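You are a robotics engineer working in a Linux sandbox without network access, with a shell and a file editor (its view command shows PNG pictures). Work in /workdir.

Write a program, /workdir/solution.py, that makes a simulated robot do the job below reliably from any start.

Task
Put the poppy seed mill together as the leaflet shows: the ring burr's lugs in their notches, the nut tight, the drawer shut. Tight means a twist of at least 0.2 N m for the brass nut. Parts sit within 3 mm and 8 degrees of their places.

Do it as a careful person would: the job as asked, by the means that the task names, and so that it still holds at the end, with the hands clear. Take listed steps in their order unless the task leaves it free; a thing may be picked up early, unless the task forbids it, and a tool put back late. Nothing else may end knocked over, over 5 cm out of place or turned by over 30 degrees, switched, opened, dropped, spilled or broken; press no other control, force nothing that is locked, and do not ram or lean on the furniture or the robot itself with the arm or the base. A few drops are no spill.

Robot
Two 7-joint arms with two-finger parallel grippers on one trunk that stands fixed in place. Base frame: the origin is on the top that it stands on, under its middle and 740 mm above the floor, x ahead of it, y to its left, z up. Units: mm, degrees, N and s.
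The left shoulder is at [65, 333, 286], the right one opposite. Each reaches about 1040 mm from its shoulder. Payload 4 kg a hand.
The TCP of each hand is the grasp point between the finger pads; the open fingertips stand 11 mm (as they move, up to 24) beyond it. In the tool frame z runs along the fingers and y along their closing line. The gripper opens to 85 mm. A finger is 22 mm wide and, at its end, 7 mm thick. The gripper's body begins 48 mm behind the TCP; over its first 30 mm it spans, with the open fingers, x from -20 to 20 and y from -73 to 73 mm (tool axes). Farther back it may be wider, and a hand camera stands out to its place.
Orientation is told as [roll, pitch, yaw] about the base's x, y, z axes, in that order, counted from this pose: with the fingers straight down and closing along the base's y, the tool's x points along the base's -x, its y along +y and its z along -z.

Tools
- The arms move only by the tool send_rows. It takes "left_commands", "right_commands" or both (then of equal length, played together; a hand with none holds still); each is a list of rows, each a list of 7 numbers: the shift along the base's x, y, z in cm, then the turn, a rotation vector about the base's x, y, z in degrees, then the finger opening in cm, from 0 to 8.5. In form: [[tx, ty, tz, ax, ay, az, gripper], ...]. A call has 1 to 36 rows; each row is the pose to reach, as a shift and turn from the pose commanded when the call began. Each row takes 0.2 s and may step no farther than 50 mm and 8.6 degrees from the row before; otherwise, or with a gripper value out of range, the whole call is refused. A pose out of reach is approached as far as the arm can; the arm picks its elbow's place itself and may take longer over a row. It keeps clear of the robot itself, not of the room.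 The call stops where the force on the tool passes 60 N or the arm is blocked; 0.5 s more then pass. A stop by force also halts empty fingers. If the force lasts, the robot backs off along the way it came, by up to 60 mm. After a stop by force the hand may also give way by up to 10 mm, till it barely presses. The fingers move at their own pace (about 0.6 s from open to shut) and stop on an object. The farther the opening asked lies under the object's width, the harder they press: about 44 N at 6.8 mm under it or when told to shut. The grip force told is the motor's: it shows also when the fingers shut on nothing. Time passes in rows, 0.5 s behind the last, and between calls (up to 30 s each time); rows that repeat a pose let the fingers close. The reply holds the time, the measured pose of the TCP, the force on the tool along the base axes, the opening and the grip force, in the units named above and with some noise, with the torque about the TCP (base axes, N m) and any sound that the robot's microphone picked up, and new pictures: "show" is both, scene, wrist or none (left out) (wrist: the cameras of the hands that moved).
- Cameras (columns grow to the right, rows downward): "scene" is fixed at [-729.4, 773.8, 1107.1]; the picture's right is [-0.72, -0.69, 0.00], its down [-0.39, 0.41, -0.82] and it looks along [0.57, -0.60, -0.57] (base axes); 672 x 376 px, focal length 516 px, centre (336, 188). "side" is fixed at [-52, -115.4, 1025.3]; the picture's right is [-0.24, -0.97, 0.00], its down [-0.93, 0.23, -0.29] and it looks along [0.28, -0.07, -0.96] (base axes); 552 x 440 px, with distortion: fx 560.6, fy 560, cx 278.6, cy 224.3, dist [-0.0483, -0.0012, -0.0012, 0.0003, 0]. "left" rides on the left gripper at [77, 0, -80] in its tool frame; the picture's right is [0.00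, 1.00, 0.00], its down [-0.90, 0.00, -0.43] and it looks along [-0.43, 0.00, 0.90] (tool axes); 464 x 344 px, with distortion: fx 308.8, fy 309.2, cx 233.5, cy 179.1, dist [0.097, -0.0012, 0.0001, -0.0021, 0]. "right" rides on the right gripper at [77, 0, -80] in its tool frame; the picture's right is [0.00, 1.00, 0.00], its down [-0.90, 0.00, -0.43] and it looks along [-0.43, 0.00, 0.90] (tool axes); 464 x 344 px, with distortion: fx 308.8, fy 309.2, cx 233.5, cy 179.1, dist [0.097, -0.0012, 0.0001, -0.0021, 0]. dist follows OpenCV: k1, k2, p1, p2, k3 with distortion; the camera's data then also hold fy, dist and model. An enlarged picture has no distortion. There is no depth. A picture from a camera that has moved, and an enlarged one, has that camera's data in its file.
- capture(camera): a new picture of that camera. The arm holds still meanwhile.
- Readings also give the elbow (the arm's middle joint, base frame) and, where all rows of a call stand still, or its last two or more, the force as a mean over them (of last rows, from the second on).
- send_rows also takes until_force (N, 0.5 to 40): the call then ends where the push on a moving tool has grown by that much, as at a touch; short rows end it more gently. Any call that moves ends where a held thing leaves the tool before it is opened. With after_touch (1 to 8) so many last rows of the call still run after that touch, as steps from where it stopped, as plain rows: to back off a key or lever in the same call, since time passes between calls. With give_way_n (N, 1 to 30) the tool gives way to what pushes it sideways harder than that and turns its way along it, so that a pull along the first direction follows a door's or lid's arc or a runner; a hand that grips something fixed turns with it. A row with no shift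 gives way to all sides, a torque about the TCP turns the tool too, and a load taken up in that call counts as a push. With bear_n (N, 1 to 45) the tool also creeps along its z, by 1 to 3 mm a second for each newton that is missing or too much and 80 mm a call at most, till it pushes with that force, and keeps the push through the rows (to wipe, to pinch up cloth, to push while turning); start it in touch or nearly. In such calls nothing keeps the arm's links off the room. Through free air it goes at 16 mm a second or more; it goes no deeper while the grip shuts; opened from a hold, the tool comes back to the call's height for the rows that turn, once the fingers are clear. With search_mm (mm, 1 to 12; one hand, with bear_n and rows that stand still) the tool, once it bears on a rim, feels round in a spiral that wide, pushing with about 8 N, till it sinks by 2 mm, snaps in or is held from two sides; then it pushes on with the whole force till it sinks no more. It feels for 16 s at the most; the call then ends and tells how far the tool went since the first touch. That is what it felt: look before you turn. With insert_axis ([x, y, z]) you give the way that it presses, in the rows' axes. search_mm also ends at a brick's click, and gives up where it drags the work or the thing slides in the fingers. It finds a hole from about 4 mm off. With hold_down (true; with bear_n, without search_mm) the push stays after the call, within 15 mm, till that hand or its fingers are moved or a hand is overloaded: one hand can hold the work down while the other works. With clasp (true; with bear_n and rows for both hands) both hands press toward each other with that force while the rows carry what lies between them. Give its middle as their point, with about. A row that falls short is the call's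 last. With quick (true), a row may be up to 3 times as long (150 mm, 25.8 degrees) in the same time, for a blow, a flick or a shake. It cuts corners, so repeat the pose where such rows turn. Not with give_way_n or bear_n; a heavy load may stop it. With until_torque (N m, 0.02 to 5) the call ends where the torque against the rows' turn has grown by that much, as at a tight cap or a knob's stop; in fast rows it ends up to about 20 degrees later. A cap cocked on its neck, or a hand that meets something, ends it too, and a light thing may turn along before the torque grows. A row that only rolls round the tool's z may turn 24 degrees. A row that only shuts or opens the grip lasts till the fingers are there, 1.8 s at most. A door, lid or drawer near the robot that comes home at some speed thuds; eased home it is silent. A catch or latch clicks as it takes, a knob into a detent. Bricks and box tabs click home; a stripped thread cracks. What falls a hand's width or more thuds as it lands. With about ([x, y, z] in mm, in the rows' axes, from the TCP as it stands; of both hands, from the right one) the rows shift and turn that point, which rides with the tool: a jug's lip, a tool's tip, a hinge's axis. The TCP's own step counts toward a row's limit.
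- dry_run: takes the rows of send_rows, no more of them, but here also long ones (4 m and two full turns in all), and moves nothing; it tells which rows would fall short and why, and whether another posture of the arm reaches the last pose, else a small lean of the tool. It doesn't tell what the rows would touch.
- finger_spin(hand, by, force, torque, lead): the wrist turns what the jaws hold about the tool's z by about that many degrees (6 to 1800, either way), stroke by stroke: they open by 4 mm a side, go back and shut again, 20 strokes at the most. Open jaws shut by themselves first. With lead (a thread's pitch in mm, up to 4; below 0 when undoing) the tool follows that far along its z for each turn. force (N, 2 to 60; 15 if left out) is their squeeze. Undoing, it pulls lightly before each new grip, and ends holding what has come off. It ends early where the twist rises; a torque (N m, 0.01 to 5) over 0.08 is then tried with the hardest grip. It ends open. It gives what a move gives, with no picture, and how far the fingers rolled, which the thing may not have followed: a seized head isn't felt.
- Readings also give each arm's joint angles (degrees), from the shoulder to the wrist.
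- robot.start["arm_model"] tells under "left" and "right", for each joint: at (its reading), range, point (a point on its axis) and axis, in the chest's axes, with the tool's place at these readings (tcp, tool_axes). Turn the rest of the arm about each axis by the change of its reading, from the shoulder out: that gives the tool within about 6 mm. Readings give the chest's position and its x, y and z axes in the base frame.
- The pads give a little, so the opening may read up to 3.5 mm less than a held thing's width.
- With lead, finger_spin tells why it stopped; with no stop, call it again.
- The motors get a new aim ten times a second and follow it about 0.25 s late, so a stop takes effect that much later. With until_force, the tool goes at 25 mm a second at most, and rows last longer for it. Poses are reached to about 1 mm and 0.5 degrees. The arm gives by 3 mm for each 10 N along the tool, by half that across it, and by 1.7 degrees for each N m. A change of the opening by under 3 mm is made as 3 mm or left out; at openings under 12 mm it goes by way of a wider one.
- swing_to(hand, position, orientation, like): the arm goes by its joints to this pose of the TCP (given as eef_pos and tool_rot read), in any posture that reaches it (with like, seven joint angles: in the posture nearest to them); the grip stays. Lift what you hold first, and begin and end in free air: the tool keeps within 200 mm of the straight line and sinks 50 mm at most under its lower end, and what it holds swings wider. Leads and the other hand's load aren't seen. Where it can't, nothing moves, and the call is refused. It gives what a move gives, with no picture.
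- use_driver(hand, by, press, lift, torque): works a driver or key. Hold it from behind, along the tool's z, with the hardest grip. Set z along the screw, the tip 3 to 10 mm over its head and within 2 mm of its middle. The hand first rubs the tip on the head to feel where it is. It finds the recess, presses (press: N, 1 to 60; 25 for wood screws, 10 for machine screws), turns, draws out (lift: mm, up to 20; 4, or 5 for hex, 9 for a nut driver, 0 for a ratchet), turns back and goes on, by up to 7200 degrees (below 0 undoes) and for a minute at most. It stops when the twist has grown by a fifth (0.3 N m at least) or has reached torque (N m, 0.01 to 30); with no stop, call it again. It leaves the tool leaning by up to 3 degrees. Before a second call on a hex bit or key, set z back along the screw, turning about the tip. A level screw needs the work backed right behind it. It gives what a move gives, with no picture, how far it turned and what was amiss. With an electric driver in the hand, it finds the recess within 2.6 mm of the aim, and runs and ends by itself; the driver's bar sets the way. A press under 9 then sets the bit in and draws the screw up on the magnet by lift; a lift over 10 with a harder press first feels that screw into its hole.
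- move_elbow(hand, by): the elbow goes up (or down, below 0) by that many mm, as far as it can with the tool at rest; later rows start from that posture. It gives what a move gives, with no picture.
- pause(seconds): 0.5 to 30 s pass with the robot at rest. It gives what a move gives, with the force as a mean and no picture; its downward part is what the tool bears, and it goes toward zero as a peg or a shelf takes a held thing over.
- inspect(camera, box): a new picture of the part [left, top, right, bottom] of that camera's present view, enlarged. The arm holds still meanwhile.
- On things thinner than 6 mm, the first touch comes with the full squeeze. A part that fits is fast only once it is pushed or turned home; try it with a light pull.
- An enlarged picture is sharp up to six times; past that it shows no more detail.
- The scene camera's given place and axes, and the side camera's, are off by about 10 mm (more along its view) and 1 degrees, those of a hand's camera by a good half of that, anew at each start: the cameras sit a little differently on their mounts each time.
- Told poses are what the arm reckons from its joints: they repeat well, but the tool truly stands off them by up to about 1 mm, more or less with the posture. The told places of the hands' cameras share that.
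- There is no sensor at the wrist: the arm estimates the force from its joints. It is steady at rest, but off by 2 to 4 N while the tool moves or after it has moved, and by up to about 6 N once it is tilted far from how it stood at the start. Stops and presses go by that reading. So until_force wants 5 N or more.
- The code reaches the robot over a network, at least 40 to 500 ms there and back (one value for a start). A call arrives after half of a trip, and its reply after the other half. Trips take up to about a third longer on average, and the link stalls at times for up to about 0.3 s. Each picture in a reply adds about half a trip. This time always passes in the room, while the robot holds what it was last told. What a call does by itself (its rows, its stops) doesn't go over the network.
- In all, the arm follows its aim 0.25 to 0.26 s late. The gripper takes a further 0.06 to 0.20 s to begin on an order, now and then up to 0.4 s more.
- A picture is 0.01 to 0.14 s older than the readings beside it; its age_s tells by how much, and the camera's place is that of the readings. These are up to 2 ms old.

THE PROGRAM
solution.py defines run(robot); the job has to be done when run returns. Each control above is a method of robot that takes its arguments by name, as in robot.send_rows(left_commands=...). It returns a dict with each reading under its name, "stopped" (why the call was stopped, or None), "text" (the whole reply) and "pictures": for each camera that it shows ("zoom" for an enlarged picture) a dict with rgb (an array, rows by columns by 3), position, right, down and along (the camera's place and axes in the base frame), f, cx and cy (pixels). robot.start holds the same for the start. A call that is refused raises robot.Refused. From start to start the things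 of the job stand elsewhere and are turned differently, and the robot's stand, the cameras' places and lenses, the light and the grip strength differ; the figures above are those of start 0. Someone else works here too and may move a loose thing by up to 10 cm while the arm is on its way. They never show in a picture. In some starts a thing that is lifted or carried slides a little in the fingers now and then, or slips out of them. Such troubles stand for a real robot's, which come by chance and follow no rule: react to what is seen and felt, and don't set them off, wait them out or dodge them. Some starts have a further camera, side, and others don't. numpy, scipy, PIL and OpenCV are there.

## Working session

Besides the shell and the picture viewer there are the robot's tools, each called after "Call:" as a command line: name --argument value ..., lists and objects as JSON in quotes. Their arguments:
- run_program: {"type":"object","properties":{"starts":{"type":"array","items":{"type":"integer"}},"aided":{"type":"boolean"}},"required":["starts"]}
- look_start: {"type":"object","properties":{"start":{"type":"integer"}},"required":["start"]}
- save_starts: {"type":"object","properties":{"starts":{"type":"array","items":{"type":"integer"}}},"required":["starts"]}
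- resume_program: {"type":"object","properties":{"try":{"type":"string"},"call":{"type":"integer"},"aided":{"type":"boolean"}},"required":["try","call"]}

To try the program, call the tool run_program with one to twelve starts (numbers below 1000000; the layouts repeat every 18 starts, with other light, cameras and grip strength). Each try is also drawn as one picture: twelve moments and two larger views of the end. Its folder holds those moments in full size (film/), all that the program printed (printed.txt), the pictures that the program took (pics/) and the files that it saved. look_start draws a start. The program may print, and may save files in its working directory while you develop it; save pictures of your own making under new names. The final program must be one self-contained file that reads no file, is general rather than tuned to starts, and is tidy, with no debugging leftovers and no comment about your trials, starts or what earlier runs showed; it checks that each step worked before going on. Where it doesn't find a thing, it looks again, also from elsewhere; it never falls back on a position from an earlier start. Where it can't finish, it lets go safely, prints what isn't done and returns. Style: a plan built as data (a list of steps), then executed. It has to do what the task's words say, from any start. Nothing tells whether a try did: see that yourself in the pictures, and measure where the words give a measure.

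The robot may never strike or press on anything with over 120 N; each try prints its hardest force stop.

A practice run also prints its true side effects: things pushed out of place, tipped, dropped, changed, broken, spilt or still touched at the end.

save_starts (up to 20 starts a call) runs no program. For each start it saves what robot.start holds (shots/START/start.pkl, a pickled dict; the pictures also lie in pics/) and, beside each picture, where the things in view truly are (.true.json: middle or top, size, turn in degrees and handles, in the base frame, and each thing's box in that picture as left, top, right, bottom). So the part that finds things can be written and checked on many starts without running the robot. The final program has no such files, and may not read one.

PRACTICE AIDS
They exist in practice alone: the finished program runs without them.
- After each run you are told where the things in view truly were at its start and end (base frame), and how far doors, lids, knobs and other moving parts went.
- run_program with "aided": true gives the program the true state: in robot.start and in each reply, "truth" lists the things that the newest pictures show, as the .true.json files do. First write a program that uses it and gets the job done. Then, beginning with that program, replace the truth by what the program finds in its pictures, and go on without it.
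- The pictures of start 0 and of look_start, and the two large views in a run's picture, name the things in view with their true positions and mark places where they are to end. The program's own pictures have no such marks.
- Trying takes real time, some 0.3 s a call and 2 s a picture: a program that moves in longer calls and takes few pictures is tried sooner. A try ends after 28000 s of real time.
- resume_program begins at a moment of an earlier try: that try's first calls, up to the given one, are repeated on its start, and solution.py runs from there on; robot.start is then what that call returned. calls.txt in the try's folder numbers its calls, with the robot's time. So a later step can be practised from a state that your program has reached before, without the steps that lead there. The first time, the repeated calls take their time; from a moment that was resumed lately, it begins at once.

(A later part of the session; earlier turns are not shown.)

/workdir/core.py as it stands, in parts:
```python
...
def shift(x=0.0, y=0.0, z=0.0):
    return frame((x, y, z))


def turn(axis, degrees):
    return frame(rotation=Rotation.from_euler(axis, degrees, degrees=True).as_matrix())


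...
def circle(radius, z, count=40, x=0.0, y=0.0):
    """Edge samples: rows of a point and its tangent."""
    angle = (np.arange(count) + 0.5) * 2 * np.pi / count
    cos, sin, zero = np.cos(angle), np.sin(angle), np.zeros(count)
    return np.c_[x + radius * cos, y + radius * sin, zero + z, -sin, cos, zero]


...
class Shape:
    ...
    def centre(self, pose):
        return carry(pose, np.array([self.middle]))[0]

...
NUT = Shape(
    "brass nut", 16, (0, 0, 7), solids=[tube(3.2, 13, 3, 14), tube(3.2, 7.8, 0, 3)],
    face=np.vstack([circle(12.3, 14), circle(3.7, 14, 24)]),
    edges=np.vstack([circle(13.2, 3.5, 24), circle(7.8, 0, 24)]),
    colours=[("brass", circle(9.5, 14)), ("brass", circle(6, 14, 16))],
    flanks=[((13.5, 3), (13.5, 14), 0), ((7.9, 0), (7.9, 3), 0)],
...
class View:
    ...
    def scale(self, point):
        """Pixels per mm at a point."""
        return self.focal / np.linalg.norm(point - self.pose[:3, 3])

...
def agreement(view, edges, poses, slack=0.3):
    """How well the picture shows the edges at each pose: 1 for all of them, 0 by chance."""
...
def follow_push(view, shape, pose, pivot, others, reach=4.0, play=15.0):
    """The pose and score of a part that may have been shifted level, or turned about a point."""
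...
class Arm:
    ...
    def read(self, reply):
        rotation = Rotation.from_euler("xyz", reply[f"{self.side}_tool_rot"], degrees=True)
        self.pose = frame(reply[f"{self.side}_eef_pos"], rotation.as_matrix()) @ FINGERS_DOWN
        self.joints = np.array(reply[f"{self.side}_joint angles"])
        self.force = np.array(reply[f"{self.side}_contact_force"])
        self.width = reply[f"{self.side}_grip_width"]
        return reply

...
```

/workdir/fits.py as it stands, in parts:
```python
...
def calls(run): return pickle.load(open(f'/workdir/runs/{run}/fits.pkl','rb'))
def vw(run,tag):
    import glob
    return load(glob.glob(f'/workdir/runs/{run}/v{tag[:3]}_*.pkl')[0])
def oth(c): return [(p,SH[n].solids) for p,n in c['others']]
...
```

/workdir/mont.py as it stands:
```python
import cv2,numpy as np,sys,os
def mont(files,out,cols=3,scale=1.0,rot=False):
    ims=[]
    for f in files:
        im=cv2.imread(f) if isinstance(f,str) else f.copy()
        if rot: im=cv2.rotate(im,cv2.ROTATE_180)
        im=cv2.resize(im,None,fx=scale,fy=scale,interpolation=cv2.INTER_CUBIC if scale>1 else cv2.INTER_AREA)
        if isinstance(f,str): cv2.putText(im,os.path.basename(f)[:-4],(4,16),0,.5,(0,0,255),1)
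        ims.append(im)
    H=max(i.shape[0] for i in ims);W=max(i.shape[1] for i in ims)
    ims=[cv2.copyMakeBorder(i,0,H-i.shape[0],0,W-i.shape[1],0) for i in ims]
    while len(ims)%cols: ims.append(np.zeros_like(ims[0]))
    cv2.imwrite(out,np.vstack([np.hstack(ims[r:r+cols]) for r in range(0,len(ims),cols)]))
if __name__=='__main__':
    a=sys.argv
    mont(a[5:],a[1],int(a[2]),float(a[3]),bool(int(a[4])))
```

```bash
cd /workdir; cat src/e_world.py; cat dev.py; cat b.sh build.sh; cat trace.py
```

```text
# ------------------------------------------------------------------------------- obstacles

def hand_spheres(opening):
    """The hand as spheres (x, y, z, radius) in the tool frame."""
    tip, gap = fingertips(opening), opening / 2
    pads = [(x, gap + 3.5, tip - 3.5, 3.5) for x in (-8.5, -3, 3, 8.5)]
    pads += [(x, gap + r, tip - back, r) for back, r in ((11, 5), (21, 6), (31, 7)) for x in (r - 12, 12 - r)]
    links = [(x, y, z, r) for x in (-7, 7) for y, z, r in (
        (gap + 16, tip - 50, 13), (gap / 2 + 33, tip / 2 - 62, 13), (min(gap + 35, 58), -76, 15))]
    links += [(0, 24, -68, 20), (0, 24, -92, 20), (78, 12, -94, 21), (55, 28, -149, 24)]
    middle = [(0, 0, -67, 20), (0, 0, -120, 39), (0, 0, -160, 42), (0, 0, -210, 47), (0, 0, -260, 47),
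              (-44, 0, -98, 21), (48, 0, -105, 16), (55, 0, -149, 24)]
    flip = [1, -1, 1, 1]
    return np.vstack([pads, np.multiply(pads, flip), links, np.multiply(links, flip), middle])


TRANSIT = 240.0
PARKING = {"left": (300, 570, 400), "right": (230, -625, 400)}
TRUNK = [(shift(), [rod(50, 0, 45), rod(30, 0, 105), box((-110, 75), (-27, 27), (0, 105))]),
         (shift(-6, 0, 105) @ turn("y", -13), [rod(24, 0, 700)])]
UPPER_ARMS = {"left": (shift(60, 330), [rod(52, 0, 760)]), "right": (shift(60, -330), [rod(52, 0, 760)])}
EASEL = [Solid([(-0.82, 0, 0.57), UP, (-1, 0, 0), (0, 1, 0), (0, -1, 0)], [4, 270, 4, 250, 250])]


def clearance(bodies, poses, spheres):
    """The least gap between spheres that ride on each pose and the bodies."""
    return (distance_to(bodies, carry(poses, spheres[:, :3])) - spheres[:, 3]).min(-1)


def bottom(poses, spheres):
    """The height of the lowest of the spheres that ride on each pose."""
    return (carry(poses, spheres[:, :3])[..., 2] - spheres[:, 3]).min(-1)


def other_arm(arm):
    return [upper_arm for side, upper_arm in UPPER_ARMS.items() if side != arm.side]


def postures(arm, poses):
    """Joint angles for tool poses, and the play left to the joints' ends and to the robot's body."""
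    joints, margin = arm.chain.inverse(poses)
    links = arm.chain.forward(joints)[1][:, 2:6]
    links = np.hstack([links, (links[:, 1:] + links[:, :-1]) / 2])
    return joints, np.minimum(margin, (distance_to(TRUNK + other_arm(arm), links).min(1) - 64) / 1.2)


def raised(poses):
    """The poses lifted to the transit height, where they lie below it."""
    return moved(poses, np.maximum(TRANSIT - poses[..., 2, 3:], 0) * UP)


@dataclass
class Bench:
    """What is known to stand on the table. The easel and fitted parts are in the mill's frame."""
    mill: np.ndarray = None
    easel: np.ndarray = field(default_factory=lambda: shift(78))
    loose: dict = field(default_factory=dict)
    fitted: dict = field(default_factory=dict)
    work_area: np.ndarray = None    # the hull of where the job's things stood: a, b, c of its sides

    def with_loose(self, shape, pose):
        return replace(self, loose={**self.loose, shape: pose})

    def with_fitted(self, parts):
        fitted = self.fitted | {part.shape: part.seat for part in parts}
        return replace(self, fitted=fitted,
                       loose={shape: pose for shape, pose in self.loose.items() if shape not in fitted})

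    def mark_work_area(self):
        rims = [carry(pose, circle(0.8 * shape.size, 0, 12, *shape.middle[:2])[:, :3])
                for shape, pose in {MILL: self.mill, **self.loose}.items()]
        self.work_area = ConvexHull(np.vstack(rims)[:, :2]).equations

    def beyond_work_area(self, points):
        """How far points lie outside the work area, where other things may stand."""
        return (points[..., :2] @ self.work_area[:, :2].T + self.work_area[:, 2]).max(-1)

    def straying(self, poses, spheres):
        """How far spheres that ride on each pose reach out over the table where it is not known."""
        points = carry(poses, spheres[:, :3])
        return (np.minimum(self.beyond_work_area(points), 100 - points[..., 2]) + spheres[:, 3]).max(-1)

    def things(self, but=None):
        placed = {} if self.mill is None else {MILL: self.mill}
        placed |= self.loose | {shape: self.mill @ seat for shape, seat in self.fitted.items()}
        return [(pose, shape.solids) for shape, pose in placed.items() if shape is not but]

    def obstacles(self, arm, but=None):
        parked = [(shift(x, y, z), [rod(110, -30, 500)]) for side, (x, y, z) in PARKING.items()
                  if side != arm.side]
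        behind = [] if self.mill is None else [(self.mill @ self.easel, EASEL)]
        return [*self.things(but), *TRUNK, *UPPER_ARMS.values(), *parked, *behind]
"""Put the poppy seed mill together as its leaflet shows.

The hand cameras survey the table and are calibrated on the bare mill. PLAN (at the end of the
file) lists the leaflet's steps. For each part a planner picks an arm and a grasp that are clear of
everything, the part is measured on the table and again in the fingers, it is fitted with guarded
moves, and its seat is checked in a picture. Units are mm, degrees and N; poses are 4 x 4 matrices.
"""
from contextlib import suppress
from dataclasses import dataclass, field, replace
from functools import cached_property
from itertools import chain
from typing import Callable

import cv2
import numpy as np
from scipy.spatial import ConvexHull
from scipy.spatial.transform import Rotation


class Setback(Exception):
    """A step did not work out; it may be tried again."""


class DeadEnd(Setback):
    """A step did not work out, and trying again would not help."""


# ---------------------------------------------------------------------------------- geometry

UP = np.array([0.0, 0.0, 1.0])


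def frame(position=(0, 0, 0), rotation=np.eye(3)):
    pose = np.eye(4)
    pose[:3, :3], pose[:3, 3] = rotation, position
    return pose


def shift(x=0.0, y=0.0, z=0.0):
    return frame((x, y, z))


def turn(axis, degrees):
    return frame(rotation=Rotation.from_euler(axis, degrees, degrees=True).as_matrix())


def nudge(vector):
    """The pose given by a shift and a rotation vector."""
    return frame(vector[:3], Rotation.from_rotvec(vector[3:], degrees=True).as_matrix())


def moved(pose, offset):
    """The pose, or poses, shifted along the base axes."""
    result = np.array(pose)
    result[..., :3, 3] += offset
    return result


def carry(pose, points):
    """Points (..., n, 3) taken from the frame of a pose (..., 4, 4) to its parent frame."""
    return points @ np.swapaxes(pose[..., :3, :3], -1, -2) + pose[..., None, :3, 3]


def invert(pose):
    return np.linalg.inv(pose)


def heading(pose):
    return np.degrees(np.arctan2(pose[1, 0] - pose[0, 1], pose[0, 0] + pose[1, 1]))


def lean(pose):
    return np.degrees(np.arccos(np.clip(pose[2, 2], -1, 1)))


def unit(vectors):
    return vectors / np.maximum(np.linalg.norm(vectors, axis=-1, keepdims=True), 1e-9)


FINGERS_DOWN = turn("y", 180)


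class Solid:
    """A convex solid bounded by planes, or a convex (r, z) outline swept about an upright axis."""

    def __init__(self, normals, offsets, axis_x=None):
        self.normals, self.offsets, self.axis_x = np.array(normals), np.array(offsets), axis_x

    def distance(self, points):
        if self.axis_x is not None:
            radius = np.hypot(points[..., 0] - self.axis_x, points[..., 1])
            points = np.stack([radius, points[..., 2]], -1)
        gaps = points @ self.normals.T - self.offsets
        return np.linalg.norm(np.maximum(gaps, 0), axis=-1) + np.minimum(gaps.max(-1), 0)


def box(x, y, z):
    low, high = np.sort([x, y, z], axis=1).T
    return Solid(np.vstack([np.eye(3), -np.eye(3)]), np.r_[high, -low])


def lathe(outline, axis_x=0.0):
    """The outline's (r, z) corners run anticlockwise."""
    corners = np.array(outline, float)
    normals = unit((np.roll(corners, -1, 0) - corners)[:, ::-1] * [1, -1])
    return Solid(normals, (normals * corners).sum(1), axis_x)


def tube(inner, outer, bottom, top, axis_x=0.0):
    return lathe([(inner, bottom), (outer, bottom), (outer, top), (inner, top)], axis_x)


def rod(radius, bottom, top, axis_x=0.0):
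    return tube(-radius, radius, bottom, top, axis_x)


def distance_to(bodies, points):
    """Signed distance from points to the nearest of the bodies, each a (pose, solids) pair."""
    nearest = np.full(points.shape[:-1], np.inf)
    for pose, solids in bodies:
        local = (points - pose[:3, 3]) @ pose[:3, :3]
        for solid in solids:
            nearest = np.minimum(nearest, solid.distance(local))
    return nearest


def circle(radius, z, count=40, x=0.0, y=0.0):
    """Edge samples: rows of a point and its tangent."""
    angle = (np.arange(count) + 0.5) * 2 * np.pi / count
    cos, sin, zero = np.cos(angle), np.sin(angle), np.zeros(count)
    return np.c_[x + radius * cos, y + radius * sin, zero + z, -sin, cos, zero]


def lines(corners, count=8, closed=False):
    """Edge samples along a chain of corners, keeping off the corners themselves."""
    corners = np.array(corners, float)
    ends = np.roll(corners, -1, 0) if closed else corners[1:]
    share = np.linspace(0.15, 0.85, count)[:, None]
    return np.vstack([np.c_[a + share * (b - a), np.tile(unit(b - a), (count, 1))]
                      for a, b in zip(corners, ends)])


def rectangle(x, y, z, count=8):
    return lines([(x[0], y[0], z), (x[1], y[0], z), (x[1], y[1], z), (x[0], y[1], z)], count, True)


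def mirrored(edges, axis):
    """The edge samples together with their mirror image in x (0) or y (1)."""
    flip = np.ones(6)
    flip[[axis, axis + 3]] = -1
    return np.vstack([edges, edges * flip])


# ------------------------------------------------------------------------ the mill and its parts

@dataclass(eq=False)
class Shape:
    """A thing in its own frame: z up from its underside."""
    name: str
    size: float                     # radius about `middle` that takes in all of it
    middle: tuple
    solids: list
    face: np.ndarray                # edge samples of one level face, by which it is searched for
    edges: np.ndarray               # its other edge samples
    colours: list                   # (colour, edge samples on a patch that shows it)
    flanks: list = field(default_factory=list)   # round sides: (r, z) below, (r, z) above, axis x
    period: float = 0.0             # the turn about z that leaves it alike; 0 if it is round
    face_period: float = 0.0        # the same for its face alone
    rests: list = field(default_factory=list)    # the poses in which it can lie after a fall
    cores: list = field(default_factory=list)    # (colour, samples that show it from any side)

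    def outline(self, eye):
        """All edge samples, with the flanks as they show from the eye."""
        samples = [self.face, self.edges]
        for below, above, x in self.flanks:
            reach = np.hypot(eye[0] - x, eye[1])
            radius = below[0] + (above[0] - below[0]) * (eye[2] - below[1]) / (above[1] - below[1])
            if reach > 0.15 * abs(eye[2] - above[1]) + abs(radius):
                for side in (-1, 1):
                    angle = np.arctan2(eye[1], eye[0] - x) + side * np.arccos(radius / reach)
                    samples.append(lines([(x + r * np.cos(angle), r * np.sin(angle), z)
                                          for r, z in (below, above)], 6))
        return np.vstack(samples)

    def lying(self, rest):
        """A stand-in whose face is what shows from above when it lies in a rest pose."""
        edges = self.outline(carry(invert(rest), 1e4 * UP[None])[0])
        points, tangents = carry(rest, edges[:, :3]), edges[:, 3:] @ rest[:3, :3].T
        above = points[:, None] + np.geomspace(0.8, 110, 50)[:, None] * UP
        shown = (distance_to([(rest, self.solids)], above).min(1) > -0.5) & (np.abs(tangents[:, 2]) < 0.9)
        return replace(self, face=np.c_[points, unit(tangents * [1, 1, 0])][shown],
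                       middle=(0, 0, 0), face_period=360)

    @cached_property
    def points(self):
        """A few points on its surface that together span it."""
        return np.vstack([self.outline((0, 1e4, 0)), *[patch for _, patch in self.colours]])[::3, :3]

    @property
    def spins(self):
        """The turns about its z that leave it alike."""
        return np.array([turn("z", yaw) for yaw in np.arange(0, 360, self.period or 15)])

    def centre(self, pose):
        return carry(pose, np.array([self.middle]))[0]

    def turned_like(self, pose, model):
        """The pose that looks the same as this one and is turned most like the model."""
        yaw = heading(invert(pose) @ model)
        return pose @ turn("z", self.period * round(yaw / self.period) if self.period else yaw)


def notched(edges):
    return edges[np.abs(edges[:, 0]) > 6]


def polygon(apothem, z, sides):
    angle = (np.arange(sides) + 0.5) * 2 * np.pi / sides
    radius = apothem / np.cos(np.pi / sides)
    return lines(np.c_[radius * np.cos(angle), radius * np.sin(angle), np.full(sides, z)], 3, True)


# The mill's x runs from its drawer opening to its back; the notches and bolts lie along its y.
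DECK, HOUSING_TOP, SHOULDER, HEX_TOP, CRANK_TOP, SHAFT_TIP = 58.0, 80.0, 128.0, 139.0, 140.0, 154.0
SILL, OPENING_X, LEDGE_X = 8.0, -50.0, -54.0

MILL = Shape(
    "mill", 100, (0, 0, 70),
    solids=[box((OPENING_X, 54), (-54, 54), (0, DECK)), box((LEDGE_X, 60), (-60, 60), (0, SILL)),
            box((-12, 12), (-82, 82), (0, 5)), tube(29, 38, DECK, HOUSING_TOP),
            rod(6, DECK, SHOULDER), rod(4.6, SHOULDER, HEX_TOP), rod(3, HEX_TOP, SHAFT_TIP)],
    face=notched(np.vstack([circle(38, HOUSING_TOP, 56), circle(29.1, HOUSING_TOP, 48)])),
    edges=np.vstack(
        [rectangle((-50.1, 53.8), (-53.9, 53.9), DECK - 1.2, 10), circle(6, SHOULDER - 0.2, 16),
         circle(2, SHAFT_TIP, 8), circle(37.9, DECK + 0.4),
         mirrored(lines([(-12, 59, 2.3), (-12, 82, 2.3), (12, 82, 2.3), (12, 59, 2.3)], 6), 1),
         mirrored(mirrored(lines([(4.3, 29, HOUSING_TOP), (4.3, 38, HOUSING_TOP)], 3), 0), 1)]
        + [circle(3.5, DECK + 0.5, 10, 16.5 * np.cos(a), 16.5 * np.sin(a))
           for a in np.radians(np.arange(0, 360, 60))]),
    colours=[("green", notched(circle(33.5, HOUSING_TOP))),
             ("wood", rectangle((-45, 45), (-45, 45), DECK))],
    flanks=[((6, 90), (6, SHOULDER), 0), ((3, HEX_TOP + 1), (3, SHAFT_TIP - 1), 0)], period=180)

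WASHER = Shape(
    "thrust washer", 13, (0, 0, 4), solids=[tube(6.4, 11.5, 0, 8)],
    face=np.vstack([circle(11.4, 7.8), circle(6.5, 7.8, 28)]), edges=circle(11.5, 0.5, 24),
    colours=[("white", circle(9, 8)), ("table", circle(17, 0))], flanks=[((11.5, 0), (11.5, 8), 0)],
    rests=[shift(-4, 0, 11.5) @ turn("y", 90)], cores=[("white", circle(2, 4, 12, -9))])

CONE = Shape(
    "cone burr", 24, (0, 0, 13),
    solids=[tube(6.4, 19.2, 0, 9), lathe([(6.4, 9), (19.2, 9), (11, 26), (6.4, 26)])],
    face=np.vstack([circle(10.8, 26), circle(6.6, 26, 32)]),
    edges=np.vstack([circle(19.2, 0.8, 24), circle(6.6, 0, 24)]),
< truncated lines 349-1940 >
...             return True
            except self.mishaps as mishap:
                print(f"{step.what}: {mishap}")
                if self.arm:
                    self.mishap_at = self.arm.pose[:2, 3]
                    with suppress(*self.mishaps):
                        self.recover()
                if isinstance(mishap, DeadEnd):
                    break
        return False


# -------------------------------------------------------------------------------------- the plan

SHAFT_TRIALS = [(0, 0, 0, 0), (0, 0, 0, 0), (0, 0, 0, 2), (0, 0, 0, -2), (1, 0, 0, 0), (-1, 0, 0, 0),
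                (0, 1, 0, 0), (0, -1, 0, 0), (0, 0, 0, 4), (0, 0, 0, -4)]
DRAWER_TRIALS = [(0, aside, up, 0) for aside, up in (
    (0, 1.5), (1, 2), (-1, 2), (0, 3), (0, 0), (2, 2), (-2, 2), (1, 3.5), (-1, 3.5), (0, -1.5))]


def on_shaft(shape, z, yaw, grips, close_fit, release, rest=0.0, **mishaps):
    """A part that goes down the shaft to the height z; its close fit begins at `close_fit`."""
    return Part(shape, shift(z=z) @ turn("z", yaw), grips, SHAFT_TIP + 10 - z, close_fit + 4 - z, release, rest,
                SHAFT_TRIALS, landmark=shape.middle, focus=(0, 0, 85), **mishaps)


WASHER_PART = on_shaft(WASHER, DECK, 0, round_pinches(23, 1.5), SHOULDER, 29,
                       side_grips=wheel_pinches(WASHER, 23, 4, 8), stances=wheel_stances(11.5))
CONE_PART = on_shaft(CONE, DECK + 8, 0, round_pinches(38, 1.5), SHOULDER, 22,
                     side_grips=wheel_pinches(CONE, 38, 4.5, 26), stances=wheel_stances(19.2))
RING_PART = on_shaft(RING, DECK, 90, ring_pinches(), HOUSING_TOP, 6)
FUNNEL_PART = on_shaft(FUNNEL, DECK + 24, 0, wall_pinches((0, 20, -20)), DECK + 36, 0,
                       side_grips=wall_pinches((20, -20, 35, -35)),
                       askew=[turn("z", yaw) @ shift(9, 0, 5) @ turn("y", 17.5) for yaw in range(0, 360, 10)])
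CRANK_PART = on_shaft(CRANK, SHOULDER, -90, crank_pinches(), HEX_TOP, 0,
                      side_grips=fallen_crank_pinches(), stances=crank_stances(), beneath=FUNNEL_PART)
NUT_PART = on_shaft(NUT, CRANK_TOP, 0, round_pinches(NUT_WIDTH, 2), SHAFT_TIP, 6, 6,
                    side_grips=wheel_pinches(NUT, NUT_WIDTH, 7, 14), stances=wheel_stances(13))
DRAWER_PART = Part(DRAWER, shift(OPENING_X, 0, SILL), pinches(59, 14, (0, 180), 24) + plate_pinches(),
                   entry=DRAWER_LENGTH + 14, mouth=DRAWER_LENGTH + 7, release=64, rest=DRAWER_LENGTH,
                   trials=DRAWER_TRIALS, landmark=(-35, 0, 30), focus=(OPENING_X, 0, 40),
                   way=(1, 0, 0), askew=(turn("y", -3.5), turn("y", -7)))
ORDER = [WASHER_PART, CONE_PART, RING_PART, FUNNEL_PART, CRANK_PART, NUT_PART, DRAWER_PART]


@dataclass
class Step:
    what: str
    action: Callable
    arguments: tuple = ()
    tries: int = 12


PLAN = [
    Step("find the mill", Job.find_mill, tries=2),
    Step("calibrate the hand cameras", Job.calibrate_cameras, tries=2),
    Step("find the parts", Job.survey, tries=2),
    Step("make sure the crank can be got at later", Job.make_handy, (CRANK_PART, ORDER[:4])),
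    Step("make sure the nut can be got at later", Job.make_handy, (NUT_PART, ORDER[:5])),
    Step("put the thrust washer on the shaft", Job.fit, (WASHER_PART,)),
    Step("put the cone burr on the shaft", Job.fit, (CONE_PART,)),
    Step("set the ring burr's lugs in their notches", Job.fit, (RING_PART,)),
    Step("set the funnel on the ring burr", Job.fit, (FUNNEL_PART,)),
    Step("put the crank on the shaft's hexagon", Job.fit, (CRANK_PART,)),
    Step("put the nut on the thread", Job.fit, (NUT_PART,)),
    Step("screw the nut tight", Job.tighten, (NUT_PART,), tries=4),
    Step("put the drawer in its opening", Job.fit, (DRAWER_PART,)),
    Step("push the drawer shut", Job.shut, (DRAWER_PART,), tries=6),
]


def run(robot):
    job = Job(robot)
    for index, step in enumerate(PLAN):
        if not job.carry_out(step):
            print("Not done: " + "; ".join(undone.what for undone in PLAN[index:]) + ".")
            break
    else:
        print("The mill is put together.")
    if job.arm:
        with suppress(*job.mishaps):
            job.park(job.arm)


# ---- dev helpers
import pickle, json
np.set_printoptions(precision=2, suppress=True, linewidth=200)
def overlay(view, items, name, others=()):
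    im = cv2.resize(np.clip(view.rgb, 0, 255).astype(np.uint8)[:, :, ::-1], None, fx=2, fy=2, interpolation=cv2.INTER_CUBIC) if view.rgb.shape[1] < 600 else np.clip(view.rgb, 0, 255).astype(np.uint8)[:, :, ::-1].copy()
    k = 2 if view.rgb.shape[1] < 600 else 1
    for shape, pose in items:
        e = visible_edges(view, shape, pose, others)
        for u, v in view.project(carry(pose, e[:, :3])):
            cv2.circle(im, (int((u + .5) * k * 16 - 8), int((v + .5) * k * 16 - 8)), 20, (0, 0, 255), -1, cv2.LINE_AA, 4)
    cv2.imwrite(name + '.jpg', im, [cv2.IMWRITE_JPEG_QUALITY, 90])
def keep(view, name):
    pickle.dump(dict(rgb=np.clip(view.rgb, 0, 255).astype(np.uint8), focal=view.focal, centre=view.centre, told=view.told, error=view.camera.error.copy(), cal=view.camera.calibrated, tool=view.fingers[0][0], width=2 * abs(view.fingers[0][1][3].offsets[4])), open(name + '.pkl', 'wb'))
def load(name):
    d = pickle.load(open(name, 'rb')); v = View.__new__(View)
    v.rgb = (d['rgb'] if 'rgb' in d else cv2.imdecode(d['png'], 1)).astype(np.float32); v.focal = d['focal']; v.centre = d['centre']; v.told = d['told']; v.camera = Camera(None, d['error'], d['cal']); v.fingers = [(d['tool'], finger_solids(d['width']))]
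    return v
def pv(p):
    return np.r_[p[:3, 3], Rotation.from_matrix(p[:3, :3]).as_euler('xyz', degrees=True)].round(2).tolist()
class Spy:
    """wraps robot: remembers last reply, logs stops and sounds"""
    def __init__(s, robot, first=None):
        s._r = robot; s.start = dict(robot.start); s.Refused = robot.Refused; s.last = robot.start; s.n = 0; s.truth = {}
        if first and 'left' not in s.start.get('pictures', {}):
            s.start = pickle.load(open(first, 'rb'))
        s._t(robot.start)
    def _t(s, rep):
        t = rep.get('truth')
        if t:
            for x in (t['things'] if isinstance(t, dict) else t): s.truth[x['name']] = x
    def __getattr__(s, name):
        def call(**kw):
            rep = getattr(s._r, name)(**kw); s.n += 1; s._t(rep)
            if 'time_s' in rep:
                s.last = rep
                ex = [l for l in rep['text'].split('\n') if not l.split(':')[0].startswith(('left_', 'right_', 'chest', 'time', 'truth')) and 'joints allow' not in l]
                if ex: print('    #%d' % s.n, name, ' | '.join(ex)[:400])
            return rep
        return call
    def st(s, h, tag=''):
        r = s.last
        print(tag, '#%d' % s.n, r['time_s'], r[h + '_eef_pos'], r[h + '_tool_rot'], 'F', r[h + '_contact_force'], 'T', r[h + '_wrist_torque'], 'w', r[h + '_grip_width'], r[h + '_finger_force'])
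def tool_at(p, yaw, tilt=0): return moved(turn('z', yaw) @ turn('y', tilt) @ FINGERS_DOWN, p)
def resume(robot, s):
    now = robot.start
    robot = Spy(robot, f'/workdir/shots/{s}/start.pkl')
    L, R = Arm(robot, 'left'), Arm(robot, 'right')
    if 'left_eef_pos' not in now: now = robot.pause(seconds=.5)
    for a in (L, R): a.read(now); a.opening = 0 if now[a.side + '_finger_force'] > 5 else min(85, a.width)
    return robot, L, R
#!/bin/bash
# build dev.py (offline) and a traced solution.py; optional args: run-folder step-index for resuming
cd /workdir; ./build.sh dev_util.py && cp solution.py dev.py && ./build.sh dev_util.py trace.py $EXTRA
if [ -n "$1" ]; then echo "RESUME = ('$1', $2)" >> solution.py; python3 -c "
import pickle,dev; print('resume call', pickle.load(open('runs/$1/state%02d.pkl'%$2,'rb'))['call'])"; fi
python3 -c "import solution"
#!/bin/bash
# usage: build.sh [devtail.py]   -> core.py (for offline import) and solution.py
cd /workdir; cat src/*.py > core.py; cp core.py solution.py; for f in "$@"; do cat $f >> solution.py; done


# ---- dev tracing (never part of the final program)
import itertools, time as _time, traceback
_log = []
def LOG(*a):
    _log.append(' '.join(str(x) for x in a)); open('log.txt', 'w').write('\n'.join(_log) + '\n')
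class Tap:
    def __init__(s, robot):
        s._r = robot; s.start = robot.start; s.Refused = robot.Refused; s.last = robot.start; s.n = 0; s.truth = {}
    def __getattr__(s, name):
        def call(**kw):
            rep = getattr(s._r, name)(**kw); s.n += 1
            t = rep.get('truth')
            for x in (t['things'] if isinstance(t, dict) else t or []): s.truth[x['name']] = x
            if 'time_s' in rep and 'left_eef_pos' in rep:
                s.last = rep
                ex = [l for l in rep['text'].split('\n') if not l.split(':')[0].startswith(('left_', 'right_', 'chest', 'time', 'truth')) and 'joints allow' not in l]
                if ex: LOG('    #%d' % s.n, name, ' | '.join(ex).replace('; the commanded pose now lies on the row\'s line, as far along as the tool got', '')[:300])
            return rep
        return call
G = {}
def _wrap(owner, name, after=None, before=None):
    f = owner[name] if isinstance(owner, dict) else getattr(owner, name)
    def g(*a, **k):
        b = before(*a, **k) if before else None
        r = f(*a, **k)
        if after: after(r, b, *a, **k)
        return r
    if isinstance(owner, dict): owner[name] = g
    else: setattr(owner, name, g)
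def rel(a, b): return np.round(pv(invert(a) @ b), 1).tolist()
def at(): return '#%d t%.0f' % (G['tap'].n, G['tap'].last['time_s'])
_n = itertools.count()
def _kept(v, b, arm, *a, **k):
    v.tag = '%03d_%s' % (next(_n), arm.side[0]); G['view'] = v.tag
    ok, jpg = cv2.imencode('.png', np.clip(v.rgb, 0, 255).astype(np.uint8))
    pickle.dump(dict(png=jpg, focal=v.focal, centre=v.centre, told=v.told, error=v.camera.error.copy(), cal=v.camera.calibrated, tool=v.fingers[0][0], width=arm.width, call=G['tap'].n), open('v' + v.tag + '.pkl', 'wb'))
def _pack(others):
    names = {id(s.solids): s.name for s in PARTS + [MILL]}
    return [(p, names[id(s)]) for p, s in others if id(s) in names]
_calls = []
def _record(fn, view, shape, args, others, result):
    _calls.append(dict(fn=fn, view=view.tag, shape=shape.name, args=args, others=_pack(others), result=result)); pickle.dump(_calls, open('fits.pkl', 'wb'))
def install():
    g = globals()
    _wrap(Arm, 'look', _kept); _wrap(Arm, 'look_round', _kept)
    def det(r, b, view, shape, others=(), **k):
        _record('detect', view, shape, (), others, r)
        LOG('  detect', view.tag, shape.name, r and (np.round(pv(r[0]), 1)[[0, 1, 2, 5]].tolist(), round(float(r[1]), 2)))
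    _wrap(g, 'detect', det)
    _wrap(g, 'calibrate', lambda r, b, s, *a: LOG('calibrate', len(s), pv(r[0]), s[0][0].camera.error, round(r[1], 3)))
    _wrap(g, 'leaflet_foot', lambda r, b, *a: LOG('easel', r is not None and pv(r)))
    def fs(r, b, view, shape, pose, pads, others):
        _record('follow_slide', view, shape, (pose, pads), others, r)
        LOG('  slide', view.tag, shape.name, np.round(pv(invert(pads) @ r[0] @ invert(pose) @ pads), 1).tolist(), round(float(r[1]), 2), 'w', G['job'].arm.width)
    _wrap(g, 'follow_slide', fs)
    def fa(r, b, view, shape, poses, others):
        _record('find_along', view, shape, (poses,), others, r)
        LOG('  along', view.tag, shape.name, np.round(pv(invert(G['job'].bench.mill) @ r[0]), 1).tolist(), round(float(r[1]), 2))
    _wrap(g, 'find_along', fa)
    _wrap(Job, 'sight_mill', lambda r, b, job, view, *a: LOG('  mill', view.tag, rel(job.bench.mill, r)))
    _wrap(Job, 'take', lambda r, b, job, shape, t, *a: LOG('  taken', at(), 'w', job.arm.width, G['tap'].last[job.arm.side + '_finger_force'], 'in hand', rel(invert(t.grip.tool), job.load.pose)),
          lambda job, shape, t, *a: LOG('take', at(), shape.name, t.arm.side, 'cost %.1f lean %.0f' % (t.cost, 180 - lean(t.grip.tool))))
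    def ft(r, b, job, pose, *a):
        LOG('  feel', at(), 'left', r.round(1).tolist(), 'part', np.round(pv(invert(job.bench.mill) @ job.arm.pose @ job.load.pose), 1).tolist(), 'F', job.arm.force.tolist())
    _wrap(Job, 'feel_to', ft)
    _wrap(Job, 'turn_nut', lambda r, b, job: LOG('  roll', at(), r, 'J', job.arm.joints[[2, 6]].tolist()))
    def fp(r, b, view, shape, pose, pivot, others, reach=4, play=15):
        if reach == 4 and not G.get("tip"):
            _record('follow_push', view, shape, (pose, pivot), others, r)
            LOG('  push', view.tag, shape.name, np.round(pv(invert(pose) @ r[0]), 1)[[0, 1, 5]].tolist(), round(float(r[1]), 2))
    _wrap(g, 'follow_push', fp)
    def dt(r, b, view, shape, others):
        if shape.rests:
            _record('detect_tipped', view, shape, (), others, r)
            LOG('  tipped', view.tag, shape.name, r and (np.round(pv(r[0]), 1).tolist(), round(float(r[1]), 2)))
    _wrap(g, "detect_tipped", lambda *a: (G.pop("tip"), dt(*a)), lambda *a: G.update(tip=1))
    _wrap(Job, 'set_down', lambda r, b, job, goals: LOG('set down', at(), len(goals)))
    def step_start(job, step):
        G['job'] = job; LOG('==', at(), step.what, 'cpu %.0f' % _time.process_time())
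        b = job.bench; name = lambda d: {s.name: p for s, p in d.items()}
        pickle.dump(dict(call=G['tap'].n, mill=b.mill, easel=b.easel, loose=name(b.loose), fitted=name(b.fitted), work_area=b.work_area, mill_for=job.mill_for, arm=job.arm and job.arm.side,
                         cams={h: (a.camera.error, a.camera.calibrated, a.opening) for h, a in job.arms.items()}, start=G['start']), open('state%02d.pkl' % PLAN0.index(step), 'wb'))
    _wrap(Job, 'carry_out', None, step_start)
    g['print'] = lambda *a: (LOG('!!', at(), *a), __import__('builtins').print(at(), *a))
PLAN0 = list(PLAN)
_run = run
RESUME = None
import warnings; warnings.simplefilter("ignore")
def run(robot):
    tap = G['tap'] = Tap(robot); install()
    if RESUME:
        st = pickle.load(open('/workdir/runs/%s/state%02d.pkl' % RESUME, 'rb')); tap.start = st['start']; tap.n = st['call']
        init = Job.__init__; shapes = {s.name: s for s in PARTS}
        def restore(job, rb):
            init(job, rb); now = rb.pause(seconds=.5); b = job.bench
            b.mill, b.easel, b.work_area, job.mill_for = st['mill'], st['easel'], st['work_area'], st['mill_for']
            b.loose = {shapes[n]: p for n, p in st['loose'].items()}; b.fitted = {shapes[n]: p for n, p in st['fitted'].items()}
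            for h, a in job.arms.items(): a.read(now); a.camera.error, a.camera.calibrated, a.opening = st['cams'][h]
            job.arm = job.arms[st['arm']]
        Job.__init__ = restore; del PLAN[:RESUME[1]]
    s = tap.start
    G['start'] = {**{k: v for k, v in s.items() if k not in ('pictures', 'truth')}, 'pictures': {h: {**s['pictures'][h], 'rgb': np.zeros(s['pictures'][h]['rgb'].shape, np.uint8)} for h in ('left', 'right')}}
    try: _run(tap)
    except Exception: LOG(traceback.format_exc()); raise
    LOG('end', at(), 'cpu %.0f' % _time.process_time())
```

```bash
cd /workdir; python3 - <<'E'
import glob,re,collections
C=collections.Counter()
for f in sorted(glob.glob('runs/0[2-5]*_start*/log.txt')):
    L=open(f).read().split('\n'); last=None
    for i,l in enumerate(L):
        m=re.match(r'take #\d+ t\d+ (.*) (left|right) cost',l)
        if m: last=m.group(1)
        if 'held thing left' in l and l.startswith('    #'):
            nxt=[x.strip()[:70] for x in L[i:i+25] if x.strip().startswith(('detect','tipped')) and last in x][:2]
            if int(f[5:8])>=30: print(f[5:-8],last,'|',' | '.join(re.sub(r'\d+_[lr] '+last,'',x) for x in nxt))
            C[last]+=1
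print(C, len(glob.glob('runs/0[2-5]*_start*/log.txt')))
E
```

```text
030_start360 seed drawer | detect  ([228.5, 34.0, 0.0, -126.5], 0.94) | detect  ([229.8, 35.2, -0.0, -126.4], 0.95)
030_start360 seed drawer | detect  ([235.0, 36.7, 0.0, -128.5], 0.95) | detect  ([235.6, 36.7, 0.1, -128.5], 0.95)
030_start368 crank | detect  None | tipped  ([351.4, 127.7, 11.0, 81.0, 2.6, -100.7], 0.72)
031_start373 crank | detect  ([134.3, -175.9, 0.0, -79.4], 0.99) | tipped  None
031_start373 crank | detect  ([135.8, -177.3, -0.0, -73.7], 0.99) | tipped  None
031_start373 seed drawer | detect  ([189.2, -203.9, 0.0, -0.3], 0.95) | detect  ([189.9, -204.3, 0.0, -0.3], 0.97)
031_start375 ring burr | detect  ([458.5, -302.3, 0.0, 118.9], 0.82) | detect  ([458.6, -302.3, -0.0, 118.0], 0.8)
031_start375 brass nut | detect  None | detect  ([645.3, -219.5, 0.0, 0.0], 0.42)
031_start376 brass funnel | detect  ([383.2, 27.5, -0.0, 0.0], 0.99) | tipped  None
031_start377 crank | detect  ([116.7, -44.3, -0.0, 167.2], 0.27) | tipped  ([240.5, -169.1, 11.0, -81.0, 2.6, 74.0], 0.85)
031_start382 thrust washer | detect  ([238.6, -109.1, 0.0, 0.0], 0.98) | detect  ([239.5, -109.0, 0.0, 0.0], 0.91)
031_start382 seed drawer | detect  ([146.4, 19.4, -0.0, 0.2], 0.92) | detect  ([146.8, 19.6, 0.0, 0.1], 0.93)
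034_start384 cone burr | detect  ([354.8, -436.3, 0.0, 0.0], 0.89) | detect  ([355.4, -435.7, -0.0, 0.0], 0.84)
034_start384 cone burr | detect  ([354.8, -436.3, 0.0, 0.0], 0.89) | detect  ([355.4, -435.7, -0.0, 0.0], 0.84)
034_start384 brass funnel | detect  ([358.0, -199.3, -0.1, 0.0], 0.98) | tipped  None
034_start385 thrust washer | detect  None | detect  None
034_start385 thrust washer | detect  None | detect  None
034_start390 ring burr | detect  ([442.3, -324.5, 0.0, 17.3], 0.87) | detect  ([442.4, -324.2, 0.0, 17.6], 0.78)
034_start391 cone burr | detect  None | detect  None
034_start393 thrust washer | detect  None | detect  None
034_start393 thrust washer | detect  None | detect  None
034_start394 ring burr | detect  ([264.1, -241.0, 0.0, 12.6], 0.89) | detect  ([264.4, -241.3, 0.0, 11.5], 0.87)
034_start394 ring burr | detect  ([270.1, -230.6, 0.0, 15.2], 0.87) | detect  ([270.6, -231.2, 0.0, 15.6], 0.85)
034_start394 ring burr | detect  ([270.1, -230.6, 0.0, 15.2], 0.87) | detect  ([270.6, -231.2, 0.0, 15.6], 0.85)
038_start385 brass nut | detect  ([179.0, -177.9, 0.0, 0.0], 0.95) | tipped  None
041_start399 cone burr | detect  None | tipped  ([370.1, -382.8, 21.2, 180.0, 64.2, 61.3], 0.37
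041_start401 crank | detect  None | tipped  ([328.9, -205.6, 11.0, 81.0, 2.6, -29.1], 0.65)
041_start405 crank | detect  ([288.5, -284.8, -0.0, 40.5], 0.98) | tipped  None
041_start405 brass nut | detect  ([199.9, -145.4, 0.0, 0.0], 0.95) | tipped  None
041_start405 seed drawer | detect  ([319.4, -70.1, -0.0, -152.6], 0.96) | detect  ([320.6, -70.8, -0.0, -152.5], 0.97)
041_start407 brass nut | detect  None | tipped  ([352.3, -402.2, 13.3, -97.6, 90.0, 0.0], 0.71)
044_start414 ring burr | detect  ([189.2, -148.8, 0.0, 131.7], 0.82) | detect  ([190.1, -149.1, -0.0, 132.0], 0.8)
044_start414 ring burr | detect  ([227.5, -253.4, -0.0, 19.2], 0.86) | detect  ([228.0, -253.9, -0.0, 19.3], 0.8)
044_start415 thrust washer | detect  ([299.8, -282.8, 0.0, 0.0], 0.99) | tipped  None
044_start415 thrust washer | detect  None | tipped  ([319.5, -228.3, 11.5, -156.7, 90.0, 0.0], 
044_start415 brass funnel | detect  ([423.3, 12.4, -0.1, 0.0], 0.99) | tipped  None
044_start416 crank | detect  ([499.2, -251.8, -0.0, -96.3], 0.4) | tipped  ([494.7, -254.5, 11.0, -81.0, 2.6, -98.6], 0.7)
044_start416 crank | detect  ([355.9, -87.0, -0.0, -125.7], 0.5) | tipped  ([358.0, -86.4, 11.0, 81.0, 2.6, -118.5], 0.79)
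044_start416 seed drawer | detect  ([219.3, -101.0, -0.0, 143.1], 0.96) | detect  ([219.9, -101.2, -0.0, 143.2], 0.94)
044_start417 thrust washer | detect  ([193.5, -382.7, -0.0, 0.0], 0.98) | tipped  None
044_start417 ring burr | detect  ([426.4, -343.7, 0.0, 100.4], 0.81) | detect  ([427.0, -343.8, 0.0, 102.2], 0.73)
044_start418 crank | detect  None | tipped  None
048_start419 cone burr | detect  ([305.5, -304.6, -0.0, 0.0], 0.95) | tipped  ([305.3, -310.6, 21.2, -180.0, 64.2, -106.5], 0
048_start419 cone burr | detect  None | tipped  ([387.9, -346.1, 21.2, -180.0, 64.2, -163.7], 0
048_start419 seed drawer | detect  ([181.4, -66.8, 0.0, -51.6], 0.95) | detect  ([181.7, -66.6, 0.0, -51.6], 0.95)
048_start420 brass nut | detect  ([338.1, -239.3, 0.0, 0.0], 0.97) | tipped  ([417.9, -398.4, 13.3, 104.3, 90.0, 0.0], 0.5)
048_start422 cone burr | detect  ([305.8, -255.0, 0.0, 0.0], 0.88) | tipped  None
048_start422 ring burr | detect  ([163.6, -398.1, -0.0, 13.6], 0.84) | detect  ([163.6, -398.0, -0.0, 13.4], 0.78)
048_start422 seed drawer | detect  ([256.5, -144.3, 0.0, 2.3], 0.92) | detect  ([256.7, -144.5, 0.0, 2.3], 0.92)
048_start422 seed drawer | detect  ([256.5, -144.3, 0.0, 2.3], 0.92) | detect  ([256.7, -144.5, 0.0, 2.3], 0.92)
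048_start423 ring burr | detect  None | detect  ([524.7, -390.3, 0.0, 122.3], 0.91)
048_start423 crank | detect  None | tipped  None
048_start423 crank | detect  ([237.9, -300.8, -0.0, 53.9], 0.95) | tipped  None
048_start423 crank | detect  ([235.2, -303.4, -0.0, 47.0], 0.97) | tipped  None
048_start423 crank | detect  ([235.2, -303.4, -0.0, 47.0], 0.97) | tipped  None
048_start423 crank | detect  ([201.0, -322.0, -0.0, 46.2], 0.96) | tipped  None
048_start427 thrust washer | detect  ([453.2, -154.0, 0.0, 0.0], 0.96) | tipped  ([343.6, -276.2, 11.5, -134.3, 90.0, 0.0], 
048_start427 brass nut | detect  None | tipped  None
048_start428 ring burr | detect  ([320.1, -290.5, 0.0, 82.1], 0.85) | detect  ([320.3, -290.8, 0.0, 82.1], 0.77)
048_start429 ring burr | detect  ([447.8, -309.4, 0.0, 117.2], 0.81) | detect  ([448.0, -309.4, 0.0, 117.8], 0.84)
048_start429 crank | detect  ([240.1, -279.9, 0.0, 103.6], 0.97) | tipped  None
048_start429 crank | detect  None | tipped  ([275.9, -273.9, 11.0, 81.0, 2.6, 178.7], 0.62)
048_start429 crank | detect  ([190.9, -242.1, -0.0, 1.3], 0.89) | tipped  None
048_start442 seed drawer | detect  ([229.6, -79.4, 0.0, 24.4], 0.95) | detect  ([229.9, -79.5, -0.1, 24.4], 0.94)
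049_start431 seed drawer | detect  ([169.9, 11.7, 0.0, -31.4], 0.92) | detect  ([170.1, 12.0, -0.1, -31.3], 0.95)
049_start431 seed drawer | detect  ([125.6, -58.9, -0.0, -11.4], 0.95) | detect  ([126.0, -58.6, -0.0, -11.4], 0.95)
049_start434 brass nut | detect  ([319.2, -73.1, 0.0, 0.0], 0.94) | tipped  None
049_start435 thrust washer | detect  ([289.7, -283.1, 0.0, 0.0], 0.96) | tipped  ([349.5, -263.6, 11.5, -0.9, 90.0, 0.0], 0.
049_start435 crank | detect  ([297.9, -273.2, -0.0, -62.0], 0.96) | tipped  None
049_start435 seed drawer | detect  ([205.2, -181.6, 0.0, -1.4], 0.93) | detect  ([205.1, -181.5, 0.0, -1.4], 0.94)
049_start437 ring burr | detect  ([287.3, -151.8, -0.0, 22.0], 0.84) | detect  ([288.4, -152.0, -0.0, 21.5], 0.87)
049_start437 seed drawer | detect  ([229.2, -113.7, -0.0, -22.8], 0.94) | detect  ([229.5, -113.2, -0.0, -22.7], 0.95)
051_start445 crank | detect  ([130.4, -172.0, -0.0, -79.0], 0.98) | tipped  None
051_start447 cone burr | detect  ([249.3, -325.3, -0.0, 0.0], 0.94) | tipped  ([252.8, -330.4, 21.2, -180.0, 64.2, -74.8], 0.
051_start447 crank | detect  ([227.3, -309.8, 0.0, 69.8], 0.98) | tipped  None
052_start456 ring burr | detect  ([312.9, -534.9, 0.0, 164.8], 0.84) | detect  ([313.7, -535.8, 0.0, 166.1], 0.88)
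052_start456 brass funnel | detect  ([324.9, -167.6, -0.0, 0.0], 0.99) | tipped  None
052_start458 ring burr | detect  ([233.8, -255.8, 0.0, 38.8], 0.81) | detect  ([234.2, -255.8, 0.0, 39.1], 0.79)
052_start461 seed drawer | detect  ([241.8, -332.7, 0.0, -27.7], 0.91) | detect  ([242.0, -332.3, 0.0, -27.7], 0.91)
052_start473 thrust washer | detect  ([361.9, -216.2, 0.0, 0.0], 0.88) | tipped  ([395.4, -213.7, 11.5, -89.9, 90.0, 0.0], 0
053_start476 brass nut | detect  ([315.8, -318.9, 0.0, 0.0], 0.96) | tipped  None
053_start479 brass nut | detect  ([266.7, -504.8, 0.0, 0.0], 0.95) | tipped  ([261.0, -507.8, 13.3, -36.1, 90.0, 0.0], 0.47)
053_start479 brass nut | detect  ([363.5, -319.5, 0.0, 0.0], 0.93) | tipped  None
053_start486 seed drawer | detect  ([155.2, -147.6, -0.0, -0.2], 0.94) | detect  ([156.0, -147.6, -0.0, -0.4], 0.96)
Counter({'seed drawer': 27, 'crank': 21, 'ring burr': 19, 'brass nut': 15, 'cone burr': 11, 'thrust washer': 11, 'brass funnel': 5}) 151
```

```bash
cd /workdir; cp -r src src_053; cat > t47.py <<'E'
from fits import *
import glob,sys
FL=shift(z=14)@turn('x',180)
N2=replace(NUT, edges=np.vstack([NUT.edges, circle(3.7,0,24)]))
rows=[]
for f in sorted(glob.glob('runs/0[45]*_start*/fits.pkl')):
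    run=f.split('/')[1]
    if int(run[:3])<44: continue
    C=calls(run)
    for i,c in enumerate(C):
        if c['fn']=='detect' and c['shape']=='brass nut' and c['result']:
            try: v=vw(run,c['view'])
            except Exception: continue
            p=c['result'][0]; sc=v.scale(p[:3,3])
            if sc<5: continue
            o=oth(c)
            up=follow_push(v,NUT,p,NUT.centre(p),o)[1]
            dn=follow_push(v,NUT,p@FL,NUT.centre(p),o)[1]
            dn2=follow_push(v,N2,p@FL,NUT.centre(p),o)[1]
            rows.append((dn-up,run,c['view'],sc,c['result'][1],up,dn,dn2))
rows.sort(reverse=True)
print(len(rows))
for r in rows[:14]: print('%.2f %s %s scale %.1f det %.2f up %.2f down %.2f down2 %.2f'%r)
print(np.percentile([r[0] for r in rows],[5,50,95]))
E
time python3 t47.py
```

```text
0Traceback (most recent call last):
  File "/workdir/t47.py", line 24, in <module>
    print(np.percentile([r[0] for r in rows],[5,50,95]))
          ~~~~~~~~~~~~~^^^^^^^^^^^^^^^^^^^^^^^^^^^^^^^^
    return _quantile_unchecked(
        a, q, axis, out, overwrite_input, method, keepdims, weights)
    return _ureduce(a,
                    func=_quantile_ureduce_func,
    ...<5 lines>...
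                    overwrite_input=overwrite_input,
                    method=method)
    r = func(a, **kwargs)
    result = _quantile(arr,
                       quantiles=q,
    ...<2 lines>...
                       out=out,
                       weights=wgt)
    slices_having_nans = np.isnan(arr[-1, ...])
                                  ~~~^^^^^^^^^
IndexError: index -1 is out of bounds for axis 0 with size 0

real	0m3.081s
user	0m2.750s
sys	0m0.221s
```

```bash
cd /workdir; sed -i 's/if sc<5: continue/if sc<2.2: continue/' t47.py; time python3 t47.py 2>&1 | tail -20; grep -n "def look" -A22 src/d_arm.py | head -60
```

```text
84
-0.02 053_start479 064_r scale 4.4 det 0.87 up 0.87 down 0.85 down2 0.89
-0.05 053_start479 091_r scale 4.4 det 0.93 up 0.93 down 0.88 down2 0.91
-0.16 049_start443 064_r scale 4.4 det 0.81 up 0.80 down 0.64 down2 0.70
-0.18 048_start422 070_l scale 4.4 det 0.80 up 0.80 down 0.62 down2 0.67
-0.21 049_start440 055_l scale 4.4 det 0.85 up 0.83 down 0.62 down2 0.68
-0.26 044_start415 105_r scale 4.4 det 0.91 up 0.91 down 0.65 down2 0.52
-0.26 052_start466 062_l scale 4.4 det 0.87 up 0.86 down 0.60 down2 0.67
-0.26 051_start455 064_r scale 4.4 det 0.87 up 0.87 down 0.60 down2 0.63
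-0.27 053_start497 054_r scale 4.4 det 0.87 up 0.87 down 0.60 down2 0.67
-0.27 052_start459 055_l scale 4.4 det 0.83 up 0.84 down 0.57 down2 0.62
-0.27 049_start434 065_r scale 4.4 det 0.86 up 0.86 down 0.59 down2 0.65
-0.27 053_start504 064_l scale 4.4 det 0.84 up 0.84 down 0.57 down2 0.57
-0.27 048_start420 055_l scale 4.4 det 0.91 up 0.91 down 0.63 down2 0.55
-0.28 053_start485 056_l scale 4.4 det 0.88 up 0.89 down 0.61 down2 0.69
[-0.43 -0.34 -0.22]
143:    def look(self, point, radius):
144-        """An enlarged view of what lies within a radius of a point."""
145-        eye = self.pose @ self.camera.on_tool @ nudge(self.camera.error)
146-        x, y, z = carry(invert(eye), point[None])[0]
147-        size = np.array(self.lens["rgb"].shape[1::-1])
148-        half = size * np.clip(self.lens["f"] * radius / z / size[1], 1 / 12, 1 / 2)
149-        middle = np.array([self.lens["cx"], self.lens["cy"]]) + self.lens["f"] * np.array([x, y]) / z
150-        middle = np.clip(middle, half, size - half)
151-        return self.view(self.enlarge([*(middle - half), *(middle + half)]))
152-
153:    def look_round(self):
154-        """The camera's whole view at twice its resolution."""
155-        size = np.array(self.lens["rgb"].shape[1::-1])
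156-        tile = size // 2 + 6
157-        corners = [(size - tile) * [i, j] for j in (0, 1) for i in (0, 1)]
158-        return self.view(stitched([self.enlarge([*corner, *(corner + tile)]) for corner in corners]))
159-
160-    def eye_on(self, point, distance, slant, spin=0.0, bearing=None):
161-        """The tool pose at which the camera looks at a point from a distance.
162-
163-        The hand slants back from the bearing (its shoulder's to the point, if left out). With no
164-        spin about its own axis its camera is outermost, and looks straight down at a slant of 25.
165-        """
166-        if bearing is None:
167-            bearing = np.degrees(np.arctan2(*(point - self.chain.points[0])[1::-1]))
168-        pose = turn("z", bearing) @ turn("y", -slant) @ turn("z", 180 + spin) @ FINGERS_DOWN
169-        return moved(pose, point - carry(pose @ self.camera.on_tool, distance * UP[None])[0])
real	0m41.724s
user	0m40.726s
sys	0m1.847s
```

```bash
cd /workdir; cat > t47.py <<'E'
from fits import *
import glob,sys
FL=shift(z=14)@turn('x',180)
U=circle(7.8,0,24)
steps=np.array([shift(x,y) for x in np.arange(-2,2.1,.5) for y in np.arange(-2,2.1,.5)])
rows=[]
for f in sorted(glob.glob('runs/0[345]*_start*/fits.pkl')):
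    run=f.split('/')[1]
    C=calls(run)
    for i,c in enumerate(C):
        if c['fn']=='detect' and c['shape']=='brass nut' and c['result']:
            try: v=vw(run,c['view'])
            except Exception: continue
            p=c['result'][0]; sc=v.scale(p[:3,3])
            if sc<2.2: continue
            a=agreement(v,U,steps@p@FL)
            rows.append((a.max(),run,c['view'],sc,c['result'][1],a[len(a)//2]))
rows.sort(reverse=True)
print(len(rows))
for r in rows[:10]: print('%.2f %s %s scale %.1f det %.2f mid %.2f'%r)
print(np.percentile([r[0] for r in rows],[5,50,95]))
E
time python3 t47.py
```

```text
138
0.99 053_start479 091_r scale 4.4 det 0.93 mid 0.97
0.87 053_start479 064_r scale 4.4 det 0.87 mid 0.78
0.44 038_start385 001_l scale 4.4 det 0.90 mid 0.17
0.44 037_start385 001_l scale 4.5 det 0.91 mid 0.18
0.43 031_start379 059_r scale 4.4 det 0.92 mid 0.34
0.41 053_start474 055_l scale 4.4 det 0.89 mid 0.25
0.41 041_start397 053_r scale 4.4 det 0.92 mid 0.20
0.38 044_start415 105_r scale 4.4 det 0.91 mid 0.23
0.38 048_start420 055_l scale 4.4 det 0.91 mid 0.28
0.36 052_start471 060_l scale 4.4 det 0.88 mid 0.19
[0.13 0.25 0.38]
real	0m9.810s
user	0m8.564s
sys	0m1.136s
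```

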